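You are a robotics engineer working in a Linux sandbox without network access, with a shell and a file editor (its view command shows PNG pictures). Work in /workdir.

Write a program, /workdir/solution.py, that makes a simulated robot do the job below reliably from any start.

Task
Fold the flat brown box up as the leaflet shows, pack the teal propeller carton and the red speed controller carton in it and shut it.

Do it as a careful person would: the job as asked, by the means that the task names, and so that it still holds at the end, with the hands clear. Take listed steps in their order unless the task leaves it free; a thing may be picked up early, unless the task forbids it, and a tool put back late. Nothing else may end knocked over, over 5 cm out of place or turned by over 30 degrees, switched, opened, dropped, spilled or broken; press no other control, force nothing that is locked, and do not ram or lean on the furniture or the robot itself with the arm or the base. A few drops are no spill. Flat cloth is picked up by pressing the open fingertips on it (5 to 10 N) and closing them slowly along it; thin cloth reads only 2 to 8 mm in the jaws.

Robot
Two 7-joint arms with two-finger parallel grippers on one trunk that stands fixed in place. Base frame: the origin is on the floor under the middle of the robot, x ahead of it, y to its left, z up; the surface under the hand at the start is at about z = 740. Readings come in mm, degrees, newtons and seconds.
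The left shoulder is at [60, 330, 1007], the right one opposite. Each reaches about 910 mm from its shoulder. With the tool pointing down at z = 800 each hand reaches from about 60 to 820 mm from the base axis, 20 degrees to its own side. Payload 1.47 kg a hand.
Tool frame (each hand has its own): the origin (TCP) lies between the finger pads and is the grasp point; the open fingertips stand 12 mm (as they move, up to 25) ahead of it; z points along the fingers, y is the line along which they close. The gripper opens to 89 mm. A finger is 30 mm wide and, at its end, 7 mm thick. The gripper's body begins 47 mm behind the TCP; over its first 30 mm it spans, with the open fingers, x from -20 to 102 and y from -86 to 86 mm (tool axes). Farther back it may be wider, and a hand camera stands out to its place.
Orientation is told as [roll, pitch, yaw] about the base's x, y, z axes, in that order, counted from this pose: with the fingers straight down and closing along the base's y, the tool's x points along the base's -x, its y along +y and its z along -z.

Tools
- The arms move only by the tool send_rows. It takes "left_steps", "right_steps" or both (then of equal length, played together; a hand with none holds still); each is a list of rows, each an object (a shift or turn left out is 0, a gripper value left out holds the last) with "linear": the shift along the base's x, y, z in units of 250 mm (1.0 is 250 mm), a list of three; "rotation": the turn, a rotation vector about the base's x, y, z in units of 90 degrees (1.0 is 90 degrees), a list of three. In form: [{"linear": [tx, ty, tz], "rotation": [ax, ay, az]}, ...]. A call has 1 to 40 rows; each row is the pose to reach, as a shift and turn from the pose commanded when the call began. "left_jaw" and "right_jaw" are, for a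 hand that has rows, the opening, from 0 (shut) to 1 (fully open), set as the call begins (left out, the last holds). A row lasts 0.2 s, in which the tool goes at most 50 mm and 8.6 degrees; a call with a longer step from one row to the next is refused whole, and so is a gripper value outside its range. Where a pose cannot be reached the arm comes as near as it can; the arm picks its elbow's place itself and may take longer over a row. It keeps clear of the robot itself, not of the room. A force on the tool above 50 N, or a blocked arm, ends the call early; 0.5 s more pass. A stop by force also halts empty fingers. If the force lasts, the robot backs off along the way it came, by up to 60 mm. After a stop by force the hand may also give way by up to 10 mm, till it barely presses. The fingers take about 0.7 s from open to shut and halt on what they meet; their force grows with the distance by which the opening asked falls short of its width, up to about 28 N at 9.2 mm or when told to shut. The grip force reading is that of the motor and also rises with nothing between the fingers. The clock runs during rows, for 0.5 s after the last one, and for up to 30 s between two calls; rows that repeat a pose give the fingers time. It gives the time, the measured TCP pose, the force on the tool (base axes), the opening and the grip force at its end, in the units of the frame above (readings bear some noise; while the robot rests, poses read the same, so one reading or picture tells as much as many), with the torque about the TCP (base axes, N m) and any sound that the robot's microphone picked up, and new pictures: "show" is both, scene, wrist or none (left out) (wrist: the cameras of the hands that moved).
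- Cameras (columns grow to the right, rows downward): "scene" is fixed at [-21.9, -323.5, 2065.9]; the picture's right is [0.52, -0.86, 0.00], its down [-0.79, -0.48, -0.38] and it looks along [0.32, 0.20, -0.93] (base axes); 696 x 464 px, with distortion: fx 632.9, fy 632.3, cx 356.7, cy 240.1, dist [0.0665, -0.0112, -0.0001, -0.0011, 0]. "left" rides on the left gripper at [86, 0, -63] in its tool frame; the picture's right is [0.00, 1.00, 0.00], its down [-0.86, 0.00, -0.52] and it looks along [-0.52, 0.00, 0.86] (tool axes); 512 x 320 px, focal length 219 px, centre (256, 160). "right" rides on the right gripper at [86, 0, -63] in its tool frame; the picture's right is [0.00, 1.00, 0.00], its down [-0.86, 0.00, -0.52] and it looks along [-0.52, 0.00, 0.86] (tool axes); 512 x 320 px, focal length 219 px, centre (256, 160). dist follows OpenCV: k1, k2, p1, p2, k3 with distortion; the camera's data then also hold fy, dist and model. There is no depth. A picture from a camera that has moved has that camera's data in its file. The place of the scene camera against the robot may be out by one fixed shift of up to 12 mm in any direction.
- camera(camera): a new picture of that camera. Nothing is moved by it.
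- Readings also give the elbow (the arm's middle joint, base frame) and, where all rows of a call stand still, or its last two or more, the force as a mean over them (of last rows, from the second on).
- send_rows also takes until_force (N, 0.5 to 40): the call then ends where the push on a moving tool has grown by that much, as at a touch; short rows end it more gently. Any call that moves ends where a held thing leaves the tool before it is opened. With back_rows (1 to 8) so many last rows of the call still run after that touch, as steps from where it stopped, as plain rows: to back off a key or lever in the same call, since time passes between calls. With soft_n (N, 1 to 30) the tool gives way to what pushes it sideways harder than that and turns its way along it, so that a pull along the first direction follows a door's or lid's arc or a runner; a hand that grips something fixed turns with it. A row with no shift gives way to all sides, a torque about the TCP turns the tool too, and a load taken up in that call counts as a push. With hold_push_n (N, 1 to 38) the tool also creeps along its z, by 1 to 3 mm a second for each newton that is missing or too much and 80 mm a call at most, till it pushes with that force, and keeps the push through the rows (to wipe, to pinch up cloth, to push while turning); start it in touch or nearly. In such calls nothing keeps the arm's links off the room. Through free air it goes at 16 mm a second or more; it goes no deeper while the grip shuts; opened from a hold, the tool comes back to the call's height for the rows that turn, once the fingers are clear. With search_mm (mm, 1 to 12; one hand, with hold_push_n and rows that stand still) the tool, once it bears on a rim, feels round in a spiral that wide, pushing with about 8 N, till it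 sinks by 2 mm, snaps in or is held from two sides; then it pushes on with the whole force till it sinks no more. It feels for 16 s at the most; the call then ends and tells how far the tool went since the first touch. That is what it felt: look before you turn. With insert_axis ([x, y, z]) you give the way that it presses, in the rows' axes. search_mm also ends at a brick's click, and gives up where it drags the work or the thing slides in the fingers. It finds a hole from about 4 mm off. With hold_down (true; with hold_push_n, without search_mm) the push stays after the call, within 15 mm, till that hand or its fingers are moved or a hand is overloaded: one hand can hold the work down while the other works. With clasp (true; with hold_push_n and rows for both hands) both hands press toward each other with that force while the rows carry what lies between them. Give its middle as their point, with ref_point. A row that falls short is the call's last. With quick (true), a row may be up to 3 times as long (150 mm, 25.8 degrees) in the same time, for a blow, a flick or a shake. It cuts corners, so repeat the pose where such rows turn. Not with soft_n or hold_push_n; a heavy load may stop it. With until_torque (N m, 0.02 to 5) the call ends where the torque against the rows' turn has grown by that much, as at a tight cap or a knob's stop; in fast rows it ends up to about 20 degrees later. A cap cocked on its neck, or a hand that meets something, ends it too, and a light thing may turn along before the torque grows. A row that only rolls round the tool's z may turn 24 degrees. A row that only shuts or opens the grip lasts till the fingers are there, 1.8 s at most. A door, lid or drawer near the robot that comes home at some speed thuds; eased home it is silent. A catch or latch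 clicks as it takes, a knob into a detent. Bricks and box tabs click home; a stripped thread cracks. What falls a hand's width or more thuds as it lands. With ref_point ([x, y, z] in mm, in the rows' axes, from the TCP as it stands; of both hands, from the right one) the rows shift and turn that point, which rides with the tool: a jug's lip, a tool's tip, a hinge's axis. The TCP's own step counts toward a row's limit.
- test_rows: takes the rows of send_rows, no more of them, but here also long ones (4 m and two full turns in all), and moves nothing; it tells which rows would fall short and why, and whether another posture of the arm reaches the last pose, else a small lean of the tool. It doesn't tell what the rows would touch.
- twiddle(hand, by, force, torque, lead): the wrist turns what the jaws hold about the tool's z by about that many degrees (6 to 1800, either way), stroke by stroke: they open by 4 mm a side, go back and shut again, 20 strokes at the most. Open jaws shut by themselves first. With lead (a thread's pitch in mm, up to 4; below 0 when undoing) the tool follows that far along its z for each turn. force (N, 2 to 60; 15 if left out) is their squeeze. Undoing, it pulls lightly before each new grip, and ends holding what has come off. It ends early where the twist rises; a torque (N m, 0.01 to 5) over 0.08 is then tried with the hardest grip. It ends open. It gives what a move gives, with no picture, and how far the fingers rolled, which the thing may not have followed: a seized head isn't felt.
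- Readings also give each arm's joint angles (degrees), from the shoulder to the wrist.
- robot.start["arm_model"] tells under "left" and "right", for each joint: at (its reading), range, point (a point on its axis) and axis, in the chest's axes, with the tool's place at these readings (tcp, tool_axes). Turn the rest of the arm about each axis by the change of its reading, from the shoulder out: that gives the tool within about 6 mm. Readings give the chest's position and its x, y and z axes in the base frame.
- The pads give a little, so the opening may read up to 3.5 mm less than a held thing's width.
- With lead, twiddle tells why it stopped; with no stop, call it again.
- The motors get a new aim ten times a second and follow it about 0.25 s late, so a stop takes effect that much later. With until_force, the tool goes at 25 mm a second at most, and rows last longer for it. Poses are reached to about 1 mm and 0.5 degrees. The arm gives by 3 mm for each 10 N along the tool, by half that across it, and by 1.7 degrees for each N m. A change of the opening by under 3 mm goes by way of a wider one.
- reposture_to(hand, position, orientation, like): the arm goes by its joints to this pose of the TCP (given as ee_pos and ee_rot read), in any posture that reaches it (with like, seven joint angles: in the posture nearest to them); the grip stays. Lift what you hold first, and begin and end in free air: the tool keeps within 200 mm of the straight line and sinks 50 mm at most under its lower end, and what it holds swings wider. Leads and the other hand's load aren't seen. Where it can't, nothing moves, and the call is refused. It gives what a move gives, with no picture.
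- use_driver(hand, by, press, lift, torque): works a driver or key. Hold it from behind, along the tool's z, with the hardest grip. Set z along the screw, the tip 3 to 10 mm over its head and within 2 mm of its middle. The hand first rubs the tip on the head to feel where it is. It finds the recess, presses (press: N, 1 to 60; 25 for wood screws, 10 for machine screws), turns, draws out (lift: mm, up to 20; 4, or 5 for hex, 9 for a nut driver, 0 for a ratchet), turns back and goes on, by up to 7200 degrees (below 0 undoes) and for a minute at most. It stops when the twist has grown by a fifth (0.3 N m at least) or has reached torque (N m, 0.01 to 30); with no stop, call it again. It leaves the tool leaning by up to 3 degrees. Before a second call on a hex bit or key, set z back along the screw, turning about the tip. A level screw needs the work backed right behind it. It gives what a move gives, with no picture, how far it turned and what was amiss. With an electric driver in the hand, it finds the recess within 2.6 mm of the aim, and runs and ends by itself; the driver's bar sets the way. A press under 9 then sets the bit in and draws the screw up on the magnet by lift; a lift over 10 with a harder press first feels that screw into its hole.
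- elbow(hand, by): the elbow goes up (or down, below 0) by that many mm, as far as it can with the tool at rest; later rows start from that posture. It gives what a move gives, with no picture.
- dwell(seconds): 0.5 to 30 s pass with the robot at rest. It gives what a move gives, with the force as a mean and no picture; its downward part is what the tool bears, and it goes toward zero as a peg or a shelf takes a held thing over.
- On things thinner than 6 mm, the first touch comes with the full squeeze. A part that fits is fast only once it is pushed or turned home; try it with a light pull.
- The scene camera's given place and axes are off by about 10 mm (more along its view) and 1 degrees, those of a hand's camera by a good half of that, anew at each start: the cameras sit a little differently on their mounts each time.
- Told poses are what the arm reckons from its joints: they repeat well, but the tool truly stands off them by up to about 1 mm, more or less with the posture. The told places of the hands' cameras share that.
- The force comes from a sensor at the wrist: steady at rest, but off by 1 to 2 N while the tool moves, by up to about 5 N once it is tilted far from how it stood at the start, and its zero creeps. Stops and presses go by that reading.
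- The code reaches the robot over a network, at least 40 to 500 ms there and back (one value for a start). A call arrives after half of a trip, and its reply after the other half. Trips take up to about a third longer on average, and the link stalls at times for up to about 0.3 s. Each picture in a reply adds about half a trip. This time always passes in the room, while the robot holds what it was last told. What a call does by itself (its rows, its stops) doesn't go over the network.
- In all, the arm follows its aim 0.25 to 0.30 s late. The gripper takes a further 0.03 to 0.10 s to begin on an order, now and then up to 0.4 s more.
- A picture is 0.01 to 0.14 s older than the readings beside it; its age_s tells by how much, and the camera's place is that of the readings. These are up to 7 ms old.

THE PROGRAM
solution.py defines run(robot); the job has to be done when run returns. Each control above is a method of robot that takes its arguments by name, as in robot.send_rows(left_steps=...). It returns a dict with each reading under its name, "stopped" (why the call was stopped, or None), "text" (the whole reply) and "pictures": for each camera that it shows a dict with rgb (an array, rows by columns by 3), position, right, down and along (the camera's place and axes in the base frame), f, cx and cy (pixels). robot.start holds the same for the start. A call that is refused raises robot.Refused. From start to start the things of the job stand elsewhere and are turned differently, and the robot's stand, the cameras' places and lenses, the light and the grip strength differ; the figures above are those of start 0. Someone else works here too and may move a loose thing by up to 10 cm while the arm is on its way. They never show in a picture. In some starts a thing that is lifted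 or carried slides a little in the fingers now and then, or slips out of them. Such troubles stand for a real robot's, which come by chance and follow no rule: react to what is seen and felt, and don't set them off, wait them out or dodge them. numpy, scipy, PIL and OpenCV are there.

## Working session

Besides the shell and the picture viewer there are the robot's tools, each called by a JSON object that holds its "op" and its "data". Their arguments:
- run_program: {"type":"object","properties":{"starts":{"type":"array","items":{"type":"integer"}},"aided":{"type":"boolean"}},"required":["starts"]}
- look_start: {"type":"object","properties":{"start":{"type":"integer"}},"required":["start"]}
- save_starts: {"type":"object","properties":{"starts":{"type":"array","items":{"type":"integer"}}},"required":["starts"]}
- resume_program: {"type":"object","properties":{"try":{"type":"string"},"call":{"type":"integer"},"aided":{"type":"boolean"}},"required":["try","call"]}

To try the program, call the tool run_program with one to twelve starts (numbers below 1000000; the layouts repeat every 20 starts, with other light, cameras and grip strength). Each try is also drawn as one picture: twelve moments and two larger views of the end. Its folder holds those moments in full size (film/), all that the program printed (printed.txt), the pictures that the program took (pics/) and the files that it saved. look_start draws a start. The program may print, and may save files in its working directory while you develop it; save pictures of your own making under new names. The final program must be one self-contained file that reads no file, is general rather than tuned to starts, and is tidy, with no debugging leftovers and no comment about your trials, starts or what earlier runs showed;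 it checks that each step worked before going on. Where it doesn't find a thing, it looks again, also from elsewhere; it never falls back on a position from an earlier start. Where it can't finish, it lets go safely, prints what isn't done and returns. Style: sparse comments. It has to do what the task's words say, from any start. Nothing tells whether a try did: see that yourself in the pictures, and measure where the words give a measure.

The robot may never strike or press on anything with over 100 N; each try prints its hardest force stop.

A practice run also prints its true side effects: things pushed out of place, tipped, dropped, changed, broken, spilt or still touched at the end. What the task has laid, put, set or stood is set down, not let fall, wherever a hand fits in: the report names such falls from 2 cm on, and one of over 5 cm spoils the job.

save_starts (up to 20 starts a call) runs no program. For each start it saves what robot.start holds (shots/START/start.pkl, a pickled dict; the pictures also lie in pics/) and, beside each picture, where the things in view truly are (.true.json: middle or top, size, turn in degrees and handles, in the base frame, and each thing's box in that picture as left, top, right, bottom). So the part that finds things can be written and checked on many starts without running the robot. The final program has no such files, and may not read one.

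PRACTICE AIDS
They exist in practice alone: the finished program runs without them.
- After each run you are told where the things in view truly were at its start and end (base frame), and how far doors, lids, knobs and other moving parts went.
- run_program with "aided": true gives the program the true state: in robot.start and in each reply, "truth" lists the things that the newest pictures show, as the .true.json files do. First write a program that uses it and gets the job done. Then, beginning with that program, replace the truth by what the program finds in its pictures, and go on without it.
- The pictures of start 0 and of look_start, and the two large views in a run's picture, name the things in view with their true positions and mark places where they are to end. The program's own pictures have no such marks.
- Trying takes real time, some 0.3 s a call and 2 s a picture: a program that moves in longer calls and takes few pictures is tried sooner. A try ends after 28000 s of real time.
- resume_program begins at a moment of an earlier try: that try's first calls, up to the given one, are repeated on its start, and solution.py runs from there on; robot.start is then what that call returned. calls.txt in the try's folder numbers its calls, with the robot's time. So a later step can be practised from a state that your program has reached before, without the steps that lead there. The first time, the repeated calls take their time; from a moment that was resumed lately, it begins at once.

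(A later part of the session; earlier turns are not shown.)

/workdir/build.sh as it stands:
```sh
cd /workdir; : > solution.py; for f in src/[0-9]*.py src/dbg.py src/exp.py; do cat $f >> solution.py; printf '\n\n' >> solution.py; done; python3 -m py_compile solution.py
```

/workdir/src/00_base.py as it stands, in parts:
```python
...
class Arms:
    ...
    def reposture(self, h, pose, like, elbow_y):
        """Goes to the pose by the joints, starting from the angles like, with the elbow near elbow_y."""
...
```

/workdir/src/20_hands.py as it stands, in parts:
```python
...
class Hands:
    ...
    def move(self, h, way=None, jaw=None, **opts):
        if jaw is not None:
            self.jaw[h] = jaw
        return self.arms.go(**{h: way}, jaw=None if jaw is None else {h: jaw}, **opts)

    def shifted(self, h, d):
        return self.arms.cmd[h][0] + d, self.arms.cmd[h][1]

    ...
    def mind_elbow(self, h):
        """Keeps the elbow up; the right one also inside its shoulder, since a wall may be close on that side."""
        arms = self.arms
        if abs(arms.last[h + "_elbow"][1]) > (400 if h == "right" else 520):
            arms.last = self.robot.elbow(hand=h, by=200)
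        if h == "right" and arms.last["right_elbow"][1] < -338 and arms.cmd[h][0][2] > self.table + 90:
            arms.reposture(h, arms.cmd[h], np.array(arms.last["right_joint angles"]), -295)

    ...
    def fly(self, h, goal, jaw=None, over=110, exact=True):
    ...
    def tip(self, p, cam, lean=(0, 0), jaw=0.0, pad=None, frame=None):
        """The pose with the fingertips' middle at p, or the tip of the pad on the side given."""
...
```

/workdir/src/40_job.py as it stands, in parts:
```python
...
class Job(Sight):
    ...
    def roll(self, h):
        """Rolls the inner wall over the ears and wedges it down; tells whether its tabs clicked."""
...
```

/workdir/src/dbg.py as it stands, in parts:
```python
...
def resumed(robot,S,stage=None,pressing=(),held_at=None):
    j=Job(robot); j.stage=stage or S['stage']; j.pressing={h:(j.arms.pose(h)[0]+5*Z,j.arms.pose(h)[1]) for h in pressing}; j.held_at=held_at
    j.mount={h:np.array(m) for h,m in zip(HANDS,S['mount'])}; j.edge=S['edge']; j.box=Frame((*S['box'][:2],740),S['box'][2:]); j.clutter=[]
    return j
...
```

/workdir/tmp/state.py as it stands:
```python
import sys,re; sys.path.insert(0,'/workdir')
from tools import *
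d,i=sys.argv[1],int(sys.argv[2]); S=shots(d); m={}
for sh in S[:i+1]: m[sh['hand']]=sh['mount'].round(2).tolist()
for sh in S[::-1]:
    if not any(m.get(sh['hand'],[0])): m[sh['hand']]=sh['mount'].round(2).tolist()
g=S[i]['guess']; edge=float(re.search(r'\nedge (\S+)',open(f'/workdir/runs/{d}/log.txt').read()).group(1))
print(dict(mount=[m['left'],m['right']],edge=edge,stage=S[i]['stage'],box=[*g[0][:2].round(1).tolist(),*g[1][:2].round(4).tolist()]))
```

```bash
cd /workdir; python3 sum.py 6 | grep -v '^  File\|^Traceback\|^<run' | cut -c1-170
```

```text
== 060_start24 176 lines
18s place r [428.34257248  95.         740.        ]  [43.8 -336.9 269.0] F [0.0 0.3 -0.4]  box [-7.9 3.2] 1 
100s place r [434.09439085  91.87306486 740.        ]  [16.5 -301.3 197.9] F [-0.2 0.2 0.2]  box [-0.9 1.1] 0 
398s rolled r ['click', 'click']  [1.6 -40.7 120.2] F [-0.2 0.2 0.1] top=79 H [0.8 -2.6 35.8] [-0.5 48.4 24.6] box [0.8 -3.7] 0 
750s home r 1.5 stopped [0.6 -63.2 53.5] F [0.2 1.3 2.3] sR=89 bw=87 lid=92 flap=88 box [-0.9 2.9] -1 
752s free r  [0.2 -63.9 111.9] F [0.5 0.5 0.5] sL=89 box [-0.9 2.9] -1 
The box is folded, packed and shut.
edge 268.0943908473581 [(58, '[349.2 -240.0]', '[509.2 270.0]'), (25, '[304.2 360.0]', '[509.2 635.0]'), (25, '[344.2 400.0]', '[509.2 635.0]')]
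{}{'view': -347}
   {'repost': 4, 'shoved': 3, 'hold': 5, 'preload': 6, 'swept': 5, 'ear': 4, 'wedge': 14, 'flap': 1, 'gripped': 2, 'down': 2}
== 060_start27 193 lines
20s place r [483.68881179 176.31118821 740.        ]  [-93.1 307.2 270.0] F [-0.4 -0.1 -0.2]  box [2.0 4.6] 0 
559s rolled l ['click', 'click']  [0.3 -39.6 119.6] F [-0.2 -0.1 0.1] top=79 H [-0.0 0.1 31.0] [0.9 50.9 23.6] box [-0.4 -0.8] 0 
924s home l 1.9 stopped [1.0 -64.9 53.9] F [-0.3 -0.3 1.7] lid=92 flap=88 box [0.6 -0.1] 0 
926s free l  [0.8 -64.9 112.3] F [-0.3 0.0 0.6]  box [0.6 -0.1] 0 
The box is folded, packed and shut.
edge 320.06282822616146 [(58, '[367.6 -155.0]', '[507.6 410.0]'), (25, '[292.6 465.0]', '[502.6 635.0]')]
{'view': 623, 'set_down': 612, 'stand_by': 631, 'ear': 627, 'pack': 614}{'view': -364, 'stand_by': -360, 'sweep': -373, 'swing': -347}
   {'repost': 5, 'gripped': 3, 'down': 3, 'shoved': 6, 'hold': 6, 'preload': 6, 'swept': 5, 'ear': 4, 'wedge': 11, 'flap': 1}
== 060_start29 182 lines
16s place r [485.49391941 174.50608059 740.        ]  [-123.2 301.9 269.7] F [-0.0 1.0 -0.1]  box [-0.3 -2.3] 0 
438s rolled l ['click', 'click']  [-1.0 -40.0 119.6] F [-1.0 0.2 -0.3] top=78 H [-1.8 0.6 31.2] [1.6 50.3 23.8] box [-2.1 -0.9] 0 
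758s home l 1.7 stopped [0.3 -63.7 53.7] F [-1.1 -0.0 0.6] bw=88 lid=92 flap=88 box [-0.9 0.9] 0 
759s free l  [0.4 -64.1 111.5] F [-0.5 0.1 -0.5]  box [-0.9 0.9] 0 
The box is folded, packed and shut.
edge 319.99892986163843 [(58, '[389.5 -230.0]', '[509.5 275.0]'), (25, '[294.5 460.0]', '[509.5 635.0]'), (25, '[329.5 495.0]', '[509.5 635.0]')]
{'view': 617, 'stand_by': 625, 'ear': 622, 'pack': 607, 'set_down': 606}{'shove': -351, 'feel': -350}
   {'repost': 2, 'shoved': 3, 'hold': 6, 'preload': 7, 'swept': 6, 'ear': 4, 'wedge': 11, 'flap': 1, 'gripped': 2, 'down': 2}
== 060_start34 201 lines
   see 4 l flat red 20.0 [546.8 -104.1] 0.98 err [12.8 0.9 0.5]
20s place r [400.  95. 740.]  [-54.5 -357.7 269.5] F [-0.1 -0.0 0.1]  box [-2.6 1.3] -1 
   see 5 r flat red 20.0 [547.6 -104.1] 0.97 err [13.6 0.9 -3.1]
  ! 230s pry [] stopped in row 2 (right hand): the force on the tool passed its limit at 50 N (the readings are from after the stop); the commanded pose is now the measur
454s rolled r ['click', 'click']  [-1.1 -39.9 120.3] F [0.2 -0.1 0.0] top=80 H [0.2 -4.1 33.7] [0.6 47.2 24.5] box [-0.7 -3.7] -1 
774s home r 1.2 stopped [0.1 -63.7 53.2] F [0.5 -0.9 1.2] lid=92 flap=88 box [-1.5 0.8] 0 
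776s free r  [-0.5 -63.6 111.9] F [-0.1 -0.3 0.1]  box [-1.5 0.8] 0 
The box is folded, packed and shut.
edge 219.90313661152484 [(58, '[371.8 -235.0]', '[521.8 270.0]'), (25, '[291.8 470.0]', '[521.8 635.0]')]
{}{'view': -413, 'pick': -354, 'make_room': -351, 'set_down': -356, 'park': -388, 'stand_by': -349, 'pack': -346}
   {'repost': 9, 'gripped': 4, 'down': 4, 'shoved': 4, 'hold': 6, 'preload': 6, 'swept': 5, 'ear': 4, 'wedge': 15, 'flap': 1}
== 060_start44 180 lines
17s place r [356.43097587  95.         740.        ]  [53.7 -345.9 270.0] F [-0.4 -0.3 0.1]  box [3.3 -6.0] 1 
   see 12 l flat [367.7 95.7 1.2] 0.6 [0.9 -7.0 -11.5 -0.2 0.5 -1.2] err [-3.7 2.1 0.9]
   see 13 l flat [367.4 95.9 1.2] 38.1 [15.3 17.6] err [-4.0 1.8 1.0]
   see 14 l flat [367.5 96.3 1.3] 34.0 [15.4 14.6] err [-4.0 2.2 1.0]
   see 15 l flat [367.1 96.2 1.5] 32.7 [14.5 14.4] err [-4.0 2.1 1.0]
   see 16 l one side [370.9 96.6 0.7] 30.0 [13.3 12.9] err [-4.1 2.4 1.0]
   see 18 l sides [371.2 96.5 0.7] 27.3 [12.7 10.8] err [-3.8 2.4 1.0]
  ! 330s roll [] stopped in row 3 (left hand): the force on the tool passed its limit at 50 N (the readings are from after the stop); the commanded pose is now the measur
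334s rolled r []  [0.2 -41.8 118.1] F [-0.2 -0.2 0.3] sR=86 fw=51 top=9 in=67 H [-1.2 0.2 3.5] [0.2 50.9 25.6] box [-0.5 -9.2] 0 
   see 26 r ears [372.2 88.2 -0.7] 11.7 [8.4 0.0] err [2.5 2.3 0.3]
   see 27 r ears [372.2 91.1 -0.8] 11.5 [8.5 0.5] err [2.3 5.1 0.2]
   see 28 r ears [371.7 95.7 -1.0] 10.5 [8.1 0.5] err [1.2 9.7 0.0]
   see 29 r ears [372.1 120.1 -0.8] 14.9 [7.7 2.7] err [1.7 34.3 0.2]
   see 30 r ears [371.9 114.8 -1.1] 16.2 [9.4 3.8] err [1.0 28.8 -0.1]
   see 31 r ears [371.1 114.2 -0.9] 16.8 [9.8 2.1] err [1.2 27.2 -0.0]
   see 32 r ears [371.5 113.2 -1.1] 16.9 [9.6 3.1] err [0.8 27.2 -0.0]
   see 33 r ears [371.7 115.2 -1.1] 17.1 [8.9 4.4] err [1.0 29.3 0.0]
454s rolled r []  [0.7 -40.6 119.9] F [-0.3 -0.4 0.1] fw=13 top=6 in=41 H [-0.4 0.2 29.7] [0.0 50.4 24.3] box [-1.2 -29.3] 0 
   see 34 r ears [371.4 103.3 -1.2] 14.9 [10.4 0.0] err [0.4 17.3 -0.2]
   see 35 r ears [371.3 94.0 -1.2] 15.1 [11.6 3.4] err [0.5 8.0 -0.2]
469s topped r []  [0.8 -74.6 120.6] F [-0.6 0.1 0.0]  H [-0.2 0.1 29.3] [-0.1 71.6 24.3] box [-1.2 -8.1] 0 
   see 36 r ears [371.4 95.8 -1.0] 16.1 [9.3 2.8] err [1.0 9.8 0.0]
532s rolled r []  [0.6 -39.6 119.9] F [-0.7 -0.6 0.6] efL=94 efR=94 fw=24 top=9 in=52 H [-0.5 2.4 29.8] [0.3 71.8 24.5] box [-0.3 -7.8] 0 
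545s topped r []  [-0.3 -73.9 119.5] F [-0.8 -0.3 0.1]  H [0.1 2.0 29.2] [0.2 77.4 24.6] box [-0.8 -2.0] 0 
  ! 555s lift_front [] stopped in row 1 (right hand): the force on the tool passed its limit at 52 N (the readings are from after the stop); the commanded pose is now the
555s fly r [27.9, 4.6, 10.7, 147.7, 23.8, 20.6, 15.6] [370.06962826 -79.31175277 775.19577529] stopped [6.0 -151.1 30.5] F [-0.7 -3.7 2.6] fw=34 top=1
Stopped: the right hand did not get to its place. Not done: raise and lock the front wall, raise the back wall, fold the lid's wings and flap, pack the cartons, shut the 
edge 267.38208748144905 [(58, '[342.0 -235.0]', '[512.0 275.0]'), (25, '[287.0 370.0]', '[512.0 635.0]'), (25, '[327.0 405.0]', '[512.0 635.0]')]
{}{}
   {'repost': 3, 'shoved': 2, 'hold': 4, 'preload': 3, 'swept': 2, 'ear': 4, 'wedge': 37}
== 060_start54 215 lines
20s place r [390.  95. 740.]  [-48.8 -356.6 270.0] F [-0.2 0.4 0.3]  box [1.6 2.1] 0 
  ! 388s roll [] stopped in row 3 (left hand): the force on the tool passed its limit at 50 N (the readings are from after the stop); the commanded pose is now the measur
391s rolled r []  [0.2 -42.2 117.6] F [-0.2 -0.0 -0.6] efR=88 fw=50 top=10 in=69 H [0.4 0.2 3.2] [0.4 52.1 25.1] box [1.2 -11.1] -1 
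   see 35 r ears [393.8 80.6 -1.4] 12.7 [9.2 0.7] err [-1.2 -1.4 0.0]
   see 36 r ears [394.2 99.9 -1.5] 13.7 [9.2 1.8] err [-1.7 17.9 -0.1]
   see 37 r ears [394.3 100.1 -1.6] 10.3 [7.6 2.4] err [-1.8 18.2 -0.2]
   see 38 r ears [394.2 111.2 -1.2] 16.6 [9.5 2.5] err [-0.6 29.1 0.3]
   see 39 r ears [394.9 108.1 -1.5] 16.2 [8.9 2.7] err [-1.0 26.1 -0.1]
   see 40 r ears [394.9 109.7 -1.5] 15.6 [8.9 3.3] err [-1.1 27.7 -0.1]
502s rolled r []  [-0.1 -40.4 119.3] F [0.1 -0.1 -1.0] fw=13 in=39 H [-0.4 -0.1 28.4] [-0.2 53.5 23.9] box [1.9 -27.6] 0 
   see 41 r ears [394.9 102.6 -1.5] 15.5 [10.7 1.9] err [-1.2 20.6 0.0]
   see 42 r ears [394.6 87.6 -1.5] 15.6 [12.2 3.2] err [-1.2 5.5 0.0]
516s topped r []  [0.1 -74.4 119.2] F [0.1 0.1 -0.6] top=6 H [0.1 0.1 27.8] [-0.4 75.6 23.9] box [1.6 -5.5] 0 
   see 43 r ears [395.0 90.5 -1.4] 16.6 [10.6 3.1] err [-0.7 8.5 0.1]
579s rolled r []  [0.6 -40.8 119.7] F [0.3 0.1 -1.2] efL=93 efR=94 fw=24 top=10 in=62 H [-0.1 1.5 28.3] [-0.4 73.2 23.9] box [1.2 -7.5] 0 
592s topped r []  [0.5 -74.0 120.5] F [0.1 0.3 -0.3]  H [0.1 1.2 28.6] [-0.7 78.3 23.9] box [1.0 -2.3] 0 
652s rolled r []  [-0.2 -40.0 120.4] F [0.1 0.3 -0.5] fw=24 top=10 in=61 H [0.2 2.1 28.3] [-0.3 78.7 24.0] box [1.2 -2.3] 0 
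665s topped r []  [-0.0 -74.5 119.8] F [-0.3 -0.1 -0.7]  H [0.2 1.8 27.9] [-0.6 78.4 24.0] box [0.5 -2.4] 0 
Stopped: the inner wall's tabs did not click into the base. Not done: raise and lock the front wall, raise the back wall, fold the lid's wings and flap, pack the cartons,
edge 218.8572826339491 [(58, '[364.6 -235.0]', '[514.6 275.0]'), (25, '[289.6 455.0]', '[514.6 635.0]'), (25, '[324.6 495.0]', '[514.6 635.0]')]
{}{'make_room': -347, 'set_down': -351}
   {'repost': 2, 'gripped': 2, 'down': 2, 'shoved': 3, 'hold': 4, 'preload': 3, 'swept': 2, 'ear': 4, 'wedge': 55}
```

```bash
cd /workdir && grep -B16 -A3 '! 388s' runs/060_start54/log.txt | cut -c1-170; grep -B12 -A2 '! 330s' runs/060_start44/log.txt | cut -c1-170;  grep -B3 -A2 '! 230s' runs/060_start34/log.txt | cut -c1-170; grep -n ' 2[89][0-9]\.\| 36[0-9]\.\| 37[0-9]\.' runs/060_start54/calls.txt | cut -d: -f2 | tr '\n' ';'; grep -n 'touch l\|eased l\|hold l' runs/060_start54/log.txt | cut -c1-100; python3 tmp/state.py 060_start54 35
```

```text
339s bench r 1.0  [0.5 -165.9 3.2] F [-2.8 -1.1 7.5]  H [-0.8 1.0 32.1] [-0.3 52.9 24.1] box [1.2 1.2] 0 
342s preload r -10.8 12.7 1  [0.4 -155.3 3.1] F [0.2 -12.8 4.0]  H [-0.9 1.5 32.3] [-0.3 52.9 24.1] box [1.2 1.2] 0 
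344s arc r 6 12.6  [0.1 -154.7 6.8] F [1.3 -12.8 -0.5] top=2 in=2 H [-1.0 2.2 32.8] [-0.3 53.2 24.1] box [1.2 2.2] -1 
346s arc r 15 14.0  [0.3 -153.0 14.1] F [-0.4 -14.3 0.9] top=6 in=6 H [-0.3 1.7 30.3] [-0.2 53.9 23.8] box [1.2 2.2] -1 
348s arc r 30 12.6  [0.2 -148.1 26.3] F [0.3 -13.2 2.4] top=14 in=14 H [-0.7 2.6 30.5] [-0.2 54.4 23.8] box [1.2 3.2] -1 
350s arc r 65 12.4  [0.4 -123.6 48.1] F [-3.2 -7.6 10.0] top=10 in=59 H [-0.3 2.7 30.2] [-0.2 54.6 24.0] box [1.2 3.2] -1 
   see 33 r ears [393.8 93.1 -0.3] 18.8 [9.0 5.4] err [-0.2 -1.9 0.2]
368s carried r  [0.4 -40.6 83.7] F [0.5 -0.9 0.7] fw=80 in=45 H [-0.3 2.2 30.4] [-0.3 53.2 24.0] box [1.1 1.9] -1 
371s rest r  [-0.3 -140.9 112.8] F [0.1 0.4 -0.9] fw=38 top=2 in=27 H [-0.2 2.3 30.0] [-0.3 53.2 24.0] box [1.1 1.9] -1 
379s roll r -39 66  [0.5 -38.9 67.0] F [-0.2 -2.8 2.5] efL=102 efR=103 fw=91 top=16 in=60 H [-0.2 2.1 30.4] [-0.2 53.1 24.0] box [1.1 1.9] -1 
380s roll r -43 57  [0.6 -40.3 59.7] F [0.2 0.7 3.0] efL=93 efR=94 fw=88 in=75 H [-0.1 2.2 30.2] [-0.2 53.1 24.0] box [1.1 1.9] -1 
381s roll r -46 49  [0.6 -43.4 51.3] F [0.4 0.6 3.3] fw=86 in=93 H [-0.3 2.0 30.4] [-0.2 53.1 24.0] box [1.1 1.9] -1 
383s roll r -45 42  [0.4 -42.9 44.2] F [-0.0 0.2 3.7] fw=89 in=104 H [-0.3 1.8 30.4] [-0.2 53.1 24.0] box [1.1 1.9] -1 
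384s roll r -43 34  [0.2 -40.8 36.1] F [-0.1 0.4 2.8] efL=90 efR=90 in=116 H [-0.3 2.0 30.5] [-0.2 53.0 24.0] box [1.1 1.9] -1 
385s roll r -46 24  [0.8 -40.4 30.6] F [-0.8 3.1 9.2] in=121 H [-0.1 1.9 30.2] [-0.2 53.0 24.0] box [1.1 1.9] -1 
386s roll r -54 18  [0.9 -42.1 27.8] F [-2.1 9.9 11.9] top=23 H [0.2 1.5 30.1] [-0.2 53.0 24.0] box [1.1 1.9] -1 
  ! 388s roll [] stopped in row 3 (left hand): the force on the tool passed its limit at 50 N (the readings are from after the stop); the commanded pose is now the measur
388s wedge r -60.2 18 stopped [0.5 -42.9 28.6] F [0.8 1.2 1.9] sL=86 sR=86 top=20 in=120 H [0.2 -1.4 2.1] [-0.0 51.7 24.8] box [1.2 -2.1] -1 
391s rolled r []  [0.2 -42.2 117.6] F [-0.2 -0.0 -0.6] efR=88 fw=50 top=10 in=69 H [0.4 0.2 3.2] [0.4 52.1 25.1] box [1.2 -11.1] -1 
   see 34 r ears [393.3 81.9 -1.4] 15.5 [8.4 2.9] err [-1.3 -0.2 -0.0]
288s arc r 30 13.8  [0.7 -150.6 26.7] F [-0.0 -13.7 3.8] top=14 in=14 H [-1.0 2.4 30.5] [-0.5 53.9 24.5] box [-1.0 0.9] 0 
290s arc r 65 12.7  [0.8 -127.0 48.0] F [-3.3 -7.8 10.4] top=11 in=58 H [-0.9 2.4 30.6] [-0.5 54.1 24.5] box [-1.0 0.9] 0 
   see 24 r ears [370.6 96.2 -0.6] 18.3 [9.3 4.2] err [0.2 1.2 -0.1]
310s carried r  [-0.8 -40.8 83.8] F [-0.7 -0.7 2.4] fw=84 top=9 in=42 H [-1.0 1.9 30.4] [-0.3 51.9 24.5] box [-0.6 -1.2] 1 
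313s rest r  [-0.7 -140.7 114.0] F [-0.1 -0.1 0.2] fw=40 top=3 in=26 H [-1.1 1.4 30.5] [-0.2 51.9 24.5] box [-0.6 -1.2] 1 
321s roll r -39 66  [-0.8 -39.7 66.8] F [0.1 -2.7 3.1] efL=102 efR=103 fw=91 top=16 in=60 H [-0.7 1.8 30.3] [-0.2 51.8 24.5] box [-0.6 -1.2] 1 
323s roll r -43 57  [-0.7 -41.0 59.4] F [-0.1 1.0 3.6] efL=94 efR=94 fw=89 in=73 H [-0.9 1.8 30.3] [-0.2 51.8 24.5] box [-0.6 -1.2] 1 
324s roll r -46 49  [-0.7 -44.4 51.3] F [-0.4 0.4 3.7] fw=86 in=90 H [-0.9 2.0 30.3] [-0.2 51.8 24.5] box [-0.6 -1.2] 1 
325s roll r -45 42  [-0.4 -42.8 44.1] F [-0.3 0.2 3.9] fw=90 in=101 H [-0.9 1.8 30.3] [-0.2 51.8 24.5] box [-0.6 -1.2] 1 
326s roll r -43 34  [-0.4 -41.6 36.2] F [-0.5 0.5 3.6] efL=92 efR=92 in=112 H [-0.9 1.7 30.2] [-0.2 51.8 24.5] box [-0.6 -1.2] 1 
328s roll r -46 24  [0.4 -41.7 29.9] F [-0.3 2.2 9.1] efL=90 efR=90 top=18 in=117 H [-0.7 1.5 29.9] [-0.2 51.8 24.5] box [-0.6 -1.2] 1 
329s roll r -54 18  [0.2 -43.6 27.2] F [-0.0 11.2 10.3] top=23 in=119 H [-0.9 2.6 32.3] [-0.2 51.7 24.4] box [-0.6 -1.2] 1 
  ! 330s roll [] stopped in row 3 (left hand): the force on the tool passed its limit at 50 N (the readings are from after the stop); the commanded pose is now the measur
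330s wedge r -58.5 18 stopped [0.4 -44.1 28.5] F [0.5 1.0 3.0] sL=86 top=21 H [-0.9 -0.6 2.6] [-0.2 50.6 25.5] box [-0.6 -3.2] 1 
334s rolled r []  [0.2 -41.8 118.1] F [-0.2 -0.2 0.3] sR=86 fw=51 top=9 in=67 H [-1.2 0.2 3.5] [0.2 50.9 25.6] box [-0.5 -9.2] 0 
219s swept l 15.7  [28.3 29.9 17.2] F [6.3 3.0 14.3] sR=160 efR=-75 ebR=-75 H [-1.8 -1.5 30.5] [-0.0 -28.5 23.9] box [-1.9 0.5] 0 
222s back l  [105.6 29.9 82.4] F [0.1 0.1 0.3] sR=85 efR=-35 ebR=-35 H [-1.8 -1.4 30.7] [0.1 -28.5 23.9] box [-1.9 0.5] 0 
226s bench l 1.2 stopped [-124.7 9.7 3.4] F [-0.3 0.5 3.4]  H [-3.1 -1.9 31.5] [0.1 -28.5 23.9] box [-1.9 0.5] 0 
  ! 230s pry [] stopped in row 2 (right hand): the force on the tool passed its limit at 50 N (the readings are from after the stop); the commanded pose is now the measur
   see 25 l one side [409.6 94.4 0.4] 32.7 [14.2 15.4] err [1.1 -0.6 0.3]
250s touch r 4.4  [-0.5 -15.1 4.5] F [-1.1 -0.6 4.5]  box [-1.6 0.6] 0 
186 280.6 s send_rows;187 282.2 s send_rows;188 282.2 s camera;189 283.8 s send_rows;190 286.1 s send_rows;191 288.0 s send_rows;192 289.6 s send_rows;193 291.0 s send_rows;194 292.2 s send_rows;195 293.2 s send_rows;196 294.2 s send_rows;197 295.4 s send_rows;198 295.5 s camera;199 296.8 s send_rows;200 296.9 s camera;201 299.7 s send_rows;236 361.7 s send_rows;237 368.5 s send_rows;238 371.1 s send_rows;239 373.2 s send_rows;240 377.6 s send_rows;241 379.0 s send_rows;68:290s touch l 4.0  [0.1 40.7 4.0] F [-2.2 1.3 7.0]  box [1.2 2.0] 0 
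69:293s eased l 2  [0.5 40.5 3.1] F [-2.1 1.7 31.5]  box [1.2 2.0] 0 
70:294s hold l  [0.5 40.5 3.1] F [-2.1 1.6 31.5]  box [1.2 2.0] 0 
99:410s touch l 4.4  [0.3 39.8 4.5] F [-1.6 0.8 5.3]  box [1.7 0.2] 0 
100:414s eased l 2  [0.7 39.5 3.0] F [-2.0 0.3 31.0]  box [1.7 0.2] 0 
101:415s hold l  [0.7 39.5 3.0] F [-1.8 0.3 31.1]  box [1.7 0.2] 0 
106:436s touch l 4.4  [0.1 39.2 4.5] F [-1.0 -0.4 4.8]  box [1.4 -29.1] 0 
107:439s eased l 2  [0.4 39.5 2.9] F [-1.2 0.3 29.4]  box [1.4 -29.1] 0 
108:440s hold l  [0.4 39.5 2.9] F [-1.0 0.7 29.5]  box [1.4 -29.1] 0 
{'mount': [[-3.08, -2.79, -5.64, 0.59, -0.31, -0.48], [-7.04, -1.93, -7.45, -0.2, 0.04, 0.11]], 'edge': 218.8572826339491, 'stage': 'ears', 'box': [393.3, 81.9, 0.0249, 0.9997]}
```

```bash
cd /workdir && python3 tmp/state.py 060_start54 34 && cat > src/exp.py <<'E'
S={'mount': [[-3.08, -2.79, -5.64, 0.59, -0.31, -0.48], [-7.04, -1.93, -7.45, -0.2, 0.04, 0.11]], 'edge': 218.8572826339491, 'stage': 'ears', 'box': [393.8, 93.1, 0.0052, 1.0]}
@quiet
def run(robot):
    j=resumed(robot,S,pressing=['left'],held_at=40); j.jaw['right']=40
    j.log('start','right')
    j.check=lambda h: 1/0
    print(j.roll('right'))
E
bash build.sh
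```

```text
{'mount': [[-3.08, -2.79, -5.64, 0.59, -0.31, -0.48], [-7.04, -1.93, -7.45, -0.2, 0.04, 0.11]], 'edge': 218.8572826339491, 'stage': 'ears', 'box': [393.8, 93.1, 0.0056, 1.0]}
```

{"op": "resume_program", "data": {"try": "060_start54", "call": 238}}

```text
start 54: the program ran to its end; ended at 391 s after 11 calls; force stops 1, the hardest at 50 N; side effects: spares box is still touched; picture: runs/061_start54/film.png
truly, at the start (base frame, mm): flat brown box middle [394.0, 178.0, 741.0], turned 24.0 degrees; teal propeller carton middle [321.0, -86.0, 750.0], turned -62.0 degrees; flat brown box inside top [393.0, 179.0, 743.0], turned 24.0 degrees; red speed controller carton middle [534.0, -105.0, 750.0], turned -101.0 degrees; flat brown box inner wall middle [459.0, 35.0, 741.0], turned to -0.0 degrees (shut 90.0, open 0.0); flat brown box back wall middle [352.0, 270.0, 741.0], turned to -0.0 degrees (shut 90.0, open 0.0); box leaflet middle [686.0, 23.0, 873.0], turned -93.0 degrees; flat brown box wall top middle [447.0, 60.0, 741.0], turned to -0.0 degrees (shut 90.0, open 0.0); flat brown box right back ear middle [454.0, 315.0, 741.0], turned to 0.0 degrees (shut 90.0, open 0.0); flat brown box left front ear middle [335.0, 39.0, 741.0], turned to -0.0 degrees (shut 90.0, open 0.0); flat brown box front wall middle [436.0, 86.0, 741.0], turned to -0.0 degrees (shut 90.0, open 0.0); flat brown box lid middle [313.0, 358.0, 741.0], turned to -0.0 degrees (shut 90.0, open 0.0); flat brown box right side middle [495.0, 224.0, 741.0], turned to -0.0 degrees (shut 90.0, open 0.0); flat brown box left back ear middle [251.0, 224.0, 741.0], turned to 0.0 degrees (shut 90.0, open 0.0); flat brown box right lid wing middle [403.0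, 402.0, 741.0], turned to 0.0 degrees (shut 90.0, open 0.0); flat brown box left side middle [293.0, 132.0, 741.0], turned to 0.0 degrees (shut 90.0, open 0.0)
truly, at the end (base frame, mm): flat brown box middle [395.0, 85.0, 741.0], turned -1.0 degrees; teal propeller carton middle [388.0, -276.0, 750.0], turned -62.0 degrees; flat brown box inside top [395.0, 87.0, 743.0], turned -1.0 degrees; red speed controller carton middle [440.0, -168.0, 750.0], turned -100.0 degrees; flat brown box back wall middle [397.0, 186.0, 741.0], turned to 0.0 degrees (shut 90.0, open 0.0); flat brown box left back ear middle [335.0, 158.0, 768.0], turned to 93.0 degrees (shut 90.0, open 0.0); flat brown box right back ear middle [457.0, 155.0, 768.0], turned to 94.3 degrees (shut 90.0, open 0.0); flat brown box inner wall middle [392.0, -11.0, 804.0], turned to 68.8 degrees (shut 90.0, open 0.0); flat brown box left side middle [306.0, 87.0, 766.0], turned to 86.1 degrees (shut 90.0, open 0.0); flat brown box right side middle [483.0, 83.0, 766.0], turned to 85.9 degrees (shut 90.0, open 0.0); flat brown box wall top middle [392.0, -24.0, 782.0], turned to 9.4 degrees (shut 90.0, open 0.0); flat brown box right front ear middle [452.0, 10.0, 768.0], turned to 88.4 degrees (shut 90.0, open 0.0); flat brown box front wall middle [393.0, -7.0, 761.0], turned to 50.5 degrees (shut 90.0, open 0.0); flat brown box left front ear middle [334.0, 13.0, 768.0], turned to 88.6 degrees (shut 90.0, open 0.0); flat brown box lid middle [399.0, 282.0, 742.0], turned to -0.0 degrees (shut 90.0, open 0.0); flat brown box left lid wing middle [298.0, 288.0, 742.0], turned to 0.0 degrees (shut 90.0, open 0.0)
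truly, parts that move: flat brown box inner wall turns from 90 (shut) to 0 (open) degrees: -0 at the start, -0 to 120.5 on the way, 68.8 at the end; flat brown box back wall turns from 90 (shut) to 0 (open) degrees: -0 at the start, -0 to 0.5 on the way, 0 at the end; flat brown box wall top turns from 90 (shut) to 0 (open) degrees: -0 at the start, -0 to 23.2 on the way, 9.4 at the end; flat brown box right back ear turns from 90 (shut) to 0 (open) degrees: 0 at the start, -75 to 172.1 on the way, 94.3 at the end; flat brown box left front ear turns from 90 (shut) to 0 (open) degrees: -0 at the start, -76.7 to 172 on the way, 88.6 at the end; flat brown box front wall turns from 90 (shut) to 0 (open) degrees: -0 at the start, -0.2 to 91.4 on the way, 50.5 at the end; flat brown box lid turns from 90 (shut) to 0 (open) degrees: -0 at the start, -0.7 to -0 on the way, -0 at the end; flat brown box right side turns from 90 (shut) to 0 (open) degrees: -0 at the start, -0 to 160.1 on the way, 85.9 at the end
```

```bash
cd /workdir && cut -c1-150 runs/$(ls runs | tail -1)/log.txt | tail -n +6
```

```text
384s roll r -43 34  [0.7 -40.6 36.4] F [-0.4 0.7 2.9]  H [-0.3 2.0 30.4] [-0.1 53.0 24.0]
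385s roll r -46 24  [0.8 -40.3 31.3] F [-0.9 2.9 9.7]  H [-0.2 2.0 30.2] [-0.1 53.0 24.0]
386s roll r -54 18  [0.8 -42.0 28.9] F [-1.5 10.6 11.7]  H [-0.1 1.6 30.3] [-0.1 53.0 24.0]
  ! 387s roll [] stopped in row 3 (left hand): the force on the tool passed its limit at 50 N (the readings are from after the stop); the commanded po
387s wedge r -59.8 18 stopped [0.5 -42.2 30.2] F [0.7 1.3 2.5]  H [-0.1 -1.0 2.8] [0.5 51.9 24.8]
391s rolled r []  [1.0 -41.8 118.0] F [-0.2 0.1 -0.5]  H [0.9 -0.5 2.9] [1.2 51.8 25.2]
False
{}{}
```

```bash
cd /workdir && cat > src/exp.py <<'E'
S={'mount': [[-3.08, -2.79, -5.64, 0.59, -0.31, -0.48], [-7.04, -1.93, -7.45, -0.2, 0.04, 0.11]], 'edge': 218.8572826339491, 'stage': 'ears', 'box': [393.8, 93.1, 0.0052, 1.0]}
@quiet
def run(robot):
    j=resumed(robot,S,pressing=['left'],held_at=40); j.jaw['right']=40
    j.log('start','right')
    j.move('left',j.shifted('left',-0.2*Z),hold=2); j.log('plain','right')
    print(j.arms.last['text'])
    j.check=lambda h: 1/0
    print(j.roll('right'))
E
bash build.sh
```

```text
(no output)
```

{"op": "resume_program", "data": {"try": "060_start54", "call": 238}}

```text
start 54: the program ran to its end; ended at 409 s after 28 calls; force stops 0; side effects: spares box is still touched; picture: runs/062_start54/film.png
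truly, at the start (base frame, mm): flat brown box middle [394.0, 178.0, 741.0], turned 24.0 degrees; teal propeller carton middle [321.0, -86.0, 750.0], turned -62.0 degrees; flat brown box inside top [393.0, 179.0, 743.0], turned 24.0 degrees; red speed controller carton middle [534.0, -105.0, 750.0], turned -101.0 degrees; flat brown box inner wall middle [459.0, 35.0, 741.0], turned to -0.0 degrees (shut 90.0, open 0.0); flat brown box back wall middle [352.0, 270.0, 741.0], turned to -0.0 degrees (shut 90.0, open 0.0); box leaflet middle [686.0, 23.0, 873.0], turned -93.0 degrees; flat brown box wall top middle [447.0, 60.0, 741.0], turned to -0.0 degrees (shut 90.0, open 0.0); flat brown box right back ear middle [454.0, 315.0, 741.0], turned to 0.0 degrees (shut 90.0, open 0.0); flat brown box left front ear middle [335.0, 39.0, 741.0], turned to -0.0 degrees (shut 90.0, open 0.0); flat brown box front wall middle [436.0, 86.0, 741.0], turned to -0.0 degrees (shut 90.0, open 0.0); flat brown box lid middle [313.0, 358.0, 741.0], turned to -0.0 degrees (shut 90.0, open 0.0); flat brown box right side middle [495.0, 224.0, 741.0], turned to -0.0 degrees (shut 90.0, open 0.0); flat brown box left back ear middle [251.0, 224.0, 741.0], turned to 0.0 degrees (shut 90.0, open 0.0); flat brown box right lid wing middle [403.0, 402.0, 741.0], turned to 0.0 degrees (shut 90.0, open 0.0); flat brown box left side middle [293.0, 132.0, 741.0], turned to 0.0 degrees (shut 90.0, open 0.0)
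truly, at the end (base frame, mm): flat brown box middle [395.0, 91.0, 741.0], turned -1.0 degrees; teal propeller carton middle [388.0, -276.0, 750.0], turned -62.0 degrees; flat brown box inside top [395.0, 93.0, 743.0], turned -1.0 degrees; red speed controller carton middle [440.0, -168.0, 750.0], turned -100.0 degrees; flat brown box back wall middle [396.0, 192.0, 742.0], turned to 0.3 degrees (shut 90.0, open 0.0); flat brown box left back ear middle [336.0, 164.0, 766.0], turned to 93.1 degrees (shut 90.0, open 0.0); flat brown box right back ear middle [455.0, 161.0, 766.0], turned to 94.4 degrees (shut 90.0, open 0.0); flat brown box wall top middle [394.0, 18.0, 791.0], turned to 79.1 degrees (shut 90.0, open 0.0); flat brown box left side middle [308.0, 92.0, 766.0], turned to 88.7 degrees (shut 90.0, open 0.0); flat brown box right side middle [482.0, 90.0, 766.0], turned to 88.7 degrees (shut 90.0, open 0.0); flat brown box inner wall middle [394.0, 21.0, 768.0], turned to 100.0 degrees (shut 90.0, open 0.0); flat brown box front wall middle [394.0, 14.0, 766.0], turned to 89.5 degrees (shut 90.0, open 0.0); flat brown box right front ear middle [452.0, 17.0, 767.0], turned to 89.6 degrees (shut 90.0, open 0.0); flat brown box left front ear middle [336.0, 18.0, 767.0], turned to 89.6 degrees (shut 90.0, open 0.0); flat brown box lid middle [397.0, 288.0, 742.0], turned to -0.3 degrees (shut 90.0, open 0.0); flat brown box left lid wing middle [297.0, 293.0, 742.0], turned to 0.0 degrees (shut 90.0, open 0.0)
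truly, parts that move: flat brown box inner wall turns from 90 (shut) to 0 (open) degrees: -0 at the start, -0 to 124.4 on the way, 100 at the end; flat brown box back wall turns from 90 (shut) to 0 (open) degrees: -0 at the start, -0 to 0.3 on the way, 0.3 at the end; flat brown box wall top turns from 90 (shut) to 0 (open) degrees: -0 at the start, -0 to 80.6 on the way, 79.1 at the end; flat brown box right back ear turns from 90 (shut) to 0 (open) degrees: 0 at the start, 0 to 94.4 on the way, 94.4 at the end; flat brown box left front ear turns from 90 (shut) to 0 (open) degrees: -0 at the start, -0 to 101.4 on the way, 89.6 at the end; flat brown box front wall turns from 90 (shut) to 0 (open) degrees: -0 at the start, -0 to 91.3 on the way, 89.5 at the end; flat brown box lid turns from 90 (shut) to 0 (open) degrees: -0 at the start, -0.3 to -0 on the way, -0.3 at the end; flat brown box right side turns from 90 (shut) to 0 (open) degrees: -0 at the start, -0 to 88.7 on the way, 88.7 at the end
```

```bash
cd /workdir && cut -c1-150 runs/$(ls runs | tail -1)/log.txt | grep -v '^right\|^chest\|^left_'
```

```text
371s start r  [-0.5 -140.9 112.7] F [0.1 0.4 -0.9]  H [-0.2 2.3 30.0] [-0.2 53.2 24.0]
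372s plain r  [-0.3 -140.5 112.7] F [-0.0 0.1 -0.7]  H [-0.6 2.5 31.0] [-0.2 53.2 24.0]
t: 372.2
left joints allow a turn about the tool's z of: [120.0, -220.0]
380s roll r -39 66  [0.8 -38.9 67.3] F [0.0 -2.3 2.1]  H [-0.3 2.0 30.3] [-0.1 53.1 24.0]
381s roll r -43 57  [0.6 -40.2 59.9] F [0.4 0.8 3.1]  H [-0.3 2.1 30.3] [-0.1 53.1 24.0]
382s roll r -46 49  [0.6 -43.6 51.8] F [-0.7 0.5 3.5]  H [-0.4 1.9 30.2] [-0.1 53.1 24.0]
384s roll r -45 42  [0.5 -42.6 45.3] F [0.4 0.4 3.5]  H [-0.3 1.9 30.3] [-0.1 53.1 24.0]
385s roll r -43 34  [0.1 -40.5 36.8] F [0.1 0.6 3.3]  H [-0.3 2.0 30.4] [-0.1 53.0 24.0]
386s roll r -46 24  [0.9 -40.2 31.4] F [-0.4 3.0 9.3]  H [-0.1 1.8 30.2] [-0.1 53.0 24.0]
387s roll r -54 18  [1.0 -42.1 28.8] F [-1.8 10.6 11.7]  H [0.1 1.7 30.1] [-0.1 53.0 24.0]
389s wedge r -59.3 18  [0.8 -45.5 26.2] F [1.1 15.8 5.6]  H [-0.6 -0.0 32.4] [0.1 51.7 23.9]
390s wedge r -58.2 15  [1.1 -48.5 23.4] F [-1.0 9.0 8.8]  H [-0.8 -0.2 32.2] [0.1 51.6 23.9]
391s wedge r -64.1 15  [0.6 -52.2 21.1] F [1.5 13.9 2.9]  H [-0.9 -0.6 32.3] [0.1 51.4 23.9]
392s wedge r -64.0 12  [0.7 -54.1 18.5] F [-0.0 9.6 5.9]  H [-0.7 -0.7 32.2] [0.1 51.3 23.9]
393s wedge r -68.6 12  [0.2 -55.5 18.1] F [2.0 16.7 2.3]  H [-0.6 -2.5 31.7] [0.1 50.4 23.8]
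394s wedge r -66.6 9  [0.3 -55.5 16.2] F [0.2 11.8 6.7]  H [-0.4 -2.5 31.5] [0.1 50.2 23.8]
395s wedge r -69.4 6  [0.4 -55.8 15.1] F [-1.1 15.8 8.9]  H [-0.3 -2.7 31.3] [0.1 50.2 23.8]
396s wedge r -69.3 3  [0.3 -55.8 13.5] F [-0.2 15.5 9.8]  H [-0.4 -2.7 31.5] [0.1 50.1 23.8]
397s wedge r -69.6 0  [0.4 -55.9 13.3] F [-2.3 12.9 15.5]  H [-0.1 -3.0 30.9] [0.1 50.0 23.8]
398s wedge r -73.8 0  [0.5 -55.9 13.2] F [-1.8 19.7 13.4]  H [-0.2 -3.1 31.0] [0.1 50.0 23.8]
399s wedge r -71.8 -3  [0.8 -56.4 12.5] F [-5.0 13.9 20.6]  H [-0.1 -3.3 30.9] [0.1 49.9 23.8]
400s wedge r -76.5 -3  [0.9 -56.4 12.4] F [-2.2 21.7 15.7]  H [-0.1 -3.7 31.1] [0.0 49.7 23.8]
402s wedge r -74.5 -6  [1.0 -56.6 12.1] F [-5.6 15.7 23.1]  H [0.1 -3.7 30.7] [0.0 49.6 23.8]
402s wedge r -78.3 -6  [1.1 -56.3 11.9] F [-3.4 22.9 20.1]  H [0.1 -4.1 31.0] [0.1 49.6 23.8]
404s wedge r -76.3 -8  [1.2 -56.5 11.7] F [-5.9 17.7 25.4]  H [0.4 -4.2 30.4] [0.1 49.5 23.8]
404s wedge r -78.9 -10  [1.2 -56.5 11.4] F [-5.4 20.9 25.8]  H [0.3 -4.4 30.3] [0.1 49.4 23.8]
406s wedge r -78.7 -12  [1.3 -56.7 11.0] F [-6.7 19.4 29.7]  H [0.8 -4.7 30.2] [0.1 49.3 23.8]
409s rolled r ['click', 'click']  [0.4 -38.9 120.2] F [-0.1 -0.1 -1.1]  H [-0.2 -4.1 31.1] [0.2 49.2 23.8]
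True
{}{}
```

```bash
cd /workdir && cat > src/exp.py <<'E'
S={'mount': [[-3.08, -2.79, -5.64, 0.59, -0.31, -0.48], [-7.04, -1.93, -7.45, -0.2, 0.04, 0.11]], 'edge': 218.8572826339491, 'stage': 'ears', 'box': [393.8, 93.1, 0.0052, 1.0]}
@quiet
def run(robot):
    j=resumed(robot,S,pressing=['left'],held_at=40); j.jaw['right']=40
    j.log('start','right')
    j.move('left',j.shifted('left',-0.2*Z),hold=2); j.log('plain','right')
    at=lambda z: j.tip((0,-220,z),(1,0))
    j.fly('right',at(10),0)
    j.move('right',at(-8),mm=4,hold=1,until_force=15); j.log('touch','right')
    j.move('right',at(120)); j.log('up','right')
    j.arms.last=robot.elbow(hand='right',by=30); j.log('elbow','right')
    j.arms.reposture('right',j.arms.cmd['right'],np.array(j.arms.last['right_joint angles']),-250); j.log('rep','right')
    j.move('right',at(120),jaw=0,hold=4); j.log('jaw','right')
    j.arms.last=robot.dwell(seconds=30); j.log('dwell','right')
    j.move('right',at(110)); j.log('end','right')
E
bash build.sh
```

```text
(no output)
```

{"op": "resume_program", "data": {"try": "060_start54", "call": 238}}

```text
start 54: the program ran to its end; ended at 413 s after 9 calls; force stops 0; side effects: spares box is still touched; picture: runs/063_start54/film.png
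truly, at the start (base frame, mm): flat brown box middle [394.0, 178.0, 741.0], turned 24.0 degrees; teal propeller carton middle [321.0, -86.0, 750.0], turned -62.0 degrees; flat brown box inside top [393.0, 179.0, 743.0], turned 24.0 degrees; red speed controller carton middle [534.0, -105.0, 750.0], turned -101.0 degrees; flat brown box inner wall middle [459.0, 35.0, 741.0], turned to -0.0 degrees (shut 90.0, open 0.0); flat brown box back wall middle [352.0, 270.0, 741.0], turned to -0.0 degrees (shut 90.0, open 0.0); box leaflet middle [686.0, 23.0, 873.0], turned -93.0 degrees; flat brown box wall top middle [447.0, 60.0, 741.0], turned to -0.0 degrees (shut 90.0, open 0.0); flat brown box right back ear middle [454.0, 315.0, 741.0], turned to 0.0 degrees (shut 90.0, open 0.0); flat brown box left front ear middle [335.0, 39.0, 741.0], turned to -0.0 degrees (shut 90.0, open 0.0); flat brown box front wall middle [436.0, 86.0, 741.0], turned to -0.0 degrees (shut 90.0, open 0.0); flat brown box lid middle [313.0, 358.0, 741.0], turned to -0.0 degrees (shut 90.0, open 0.0); flat brown box right side middle [495.0, 224.0, 741.0], turned to -0.0 degrees (shut 90.0, open 0.0); flat brown box left back ear middle [251.0, 224.0, 741.0], turned to 0.0 degrees (shut 90.0, open 0.0); flat brown box right lid wing middle [403.0, 402.0, 741.0], turned to 0.0 degrees (shut 90.0, open 0.0); flat brown box left side middle [293.0, 132.0, 741.0], turned to 0.0 degrees (shut 90.0, open 0.0)
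truly, at the end (base frame, mm): flat brown box middle [395.0, 95.0, 741.0], turned -1.0 degrees; teal propeller carton middle [388.0, -276.0, 750.0], turned -62.0 degrees; flat brown box inside top [395.0, 97.0, 743.0], turned -1.0 degrees; red speed controller carton middle [440.0, -168.0, 750.0], turned -100.0 degrees; flat brown box back wall middle [396.0, 196.0, 741.0], turned to 0.0 degrees (shut 90.0, open 0.0); flat brown box left back ear middle [334.0, 167.0, 769.0], turned to 93.1 degrees (shut 90.0, open 0.0); flat brown box right back ear middle [457.0, 165.0, 768.0], turned to 94.4 degrees (shut 90.0, open 0.0); flat brown box left side middle [306.0, 96.0, 766.0], turned to 84.2 degrees (shut 90.0, open 0.0); flat brown box right side middle [484.0, 94.0, 766.0], turned to 84.6 degrees (shut 90.0, open 0.0); flat brown box inner wall middle [394.0, -35.0, 798.0], turned to 27.1 degrees (shut 90.0, open 0.0); flat brown box left front ear middle [335.0, 24.0, 769.0], turned to 93.3 degrees (shut 90.0, open 0.0); flat brown box right front ear middle [454.0, 23.0, 769.0], turned to 93.8 degrees (shut 90.0, open 0.0); flat brown box wall top middle [394.0, -23.0, 774.0], turned to 2.4 degrees (shut 90.0, open 0.0); flat brown box front wall middle [394.0, -1.0, 757.0], turned to 37.6 degrees (shut 90.0, open 0.0); flat brown box lid middle [397.0, 292.0, 742.0], turned to -0.0 degrees (shut 90.0, open 0.0); flat brown box left lid wing middle [296.0, 296.0, 742.0], turned to 0.0 degrees (shut 90.0, open 0.0)
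truly, parts that move: flat brown box inner wall turns from 90 (shut) to 0 (open) degrees: -0 at the start, -0 to 27.2 on the way, 27.1 at the end; flat brown box back wall turns from 90 (shut) to 0 (open) degrees: -0 at the start, -0 to 0.3 on the way, 0 at the end; flat brown box wall top turns from 90 (shut) to 0 (open) degrees: -0 at the start, -0 to 2.5 on the way, 2.4 at the end; flat brown box right back ear turns from 90 (shut) to 0 (open) degrees: 0 at the start, 0 to 94.4 on the way, 94.4 at the end; flat brown box left front ear turns from 90 (shut) to 0 (open) degrees: -0 at the start, -0 to 93.3 on the way, 93.3 at the end; flat brown box front wall turns from 90 (shut) to 0 (open) degrees: -0 at the start, -0 to 37.9 on the way, 37.6 at the end; flat brown box lid turns from 90 (shut) to 0 (open) degrees: -0 at the start, -0.2 to -0 on the way, -0 at the end; flat brown box right side turns from 90 (shut) to 0 (open) degrees: -0 at the start, -0 to 84.6 on the way, 84.6 at the end
```

```bash
cd /workdir && cut -c1-150 runs/$(ls runs | tail -1)/log.txt | grep -v '^right\|^chest\|^left_'
```

```text
371s start r  [-0.5 -140.9 112.7] F [0.1 0.4 -0.9]  H [-0.2 2.3 30.0] [-0.2 53.2 24.0]
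372s plain r  [-0.3 -140.5 112.7] F [-0.0 0.1 -0.7]  H [-0.6 2.5 31.0] [-0.2 53.2 24.0]
376s touch r stopped [0.7 -219.2 0.4] F [-1.0 -0.1 1.5]  H [-1.1 1.3 4.6] [0.2 53.6 25.5]
377s up r  [0.6 -219.1 119.3] F [-0.6 -0.1 -0.6]  H [-1.3 1.1 5.7] [0.2 53.5 25.4]
378s elbow r  [0.8 -219.1 119.3] F [-0.2 0.2 -0.4]  H [-1.5 0.8 5.5] [0.3 53.5 25.4]
380s repost r  -319 -257 [0.6 -0.0 -0.5] [-32 -18  62 140  20  50  16] 
380s rep r  [0.7 -220.0 119.5] F [-0.1 0.4 -0.7]  H [-1.5 0.7 5.6] [0.4 53.5 25.3]
382s jaw r  [-0.7 -219.9 119.8] F [0.1 -0.1 -0.4]  H [-1.3 0.5 5.2] [0.4 53.5 25.4]
412s dwell r  [-0.7 -219.9 119.8] F [-0.3 -0.2 -0.7]  H [-0.5 0.4 4.9] [0.7 53.4 25.4]
413s end r  [-1.1 -220.4 109.6] F [-0.2 0.3 -0.6]  H [-0.9 0.5 5.3] [0.7 53.4 25.4]
{}{}
```

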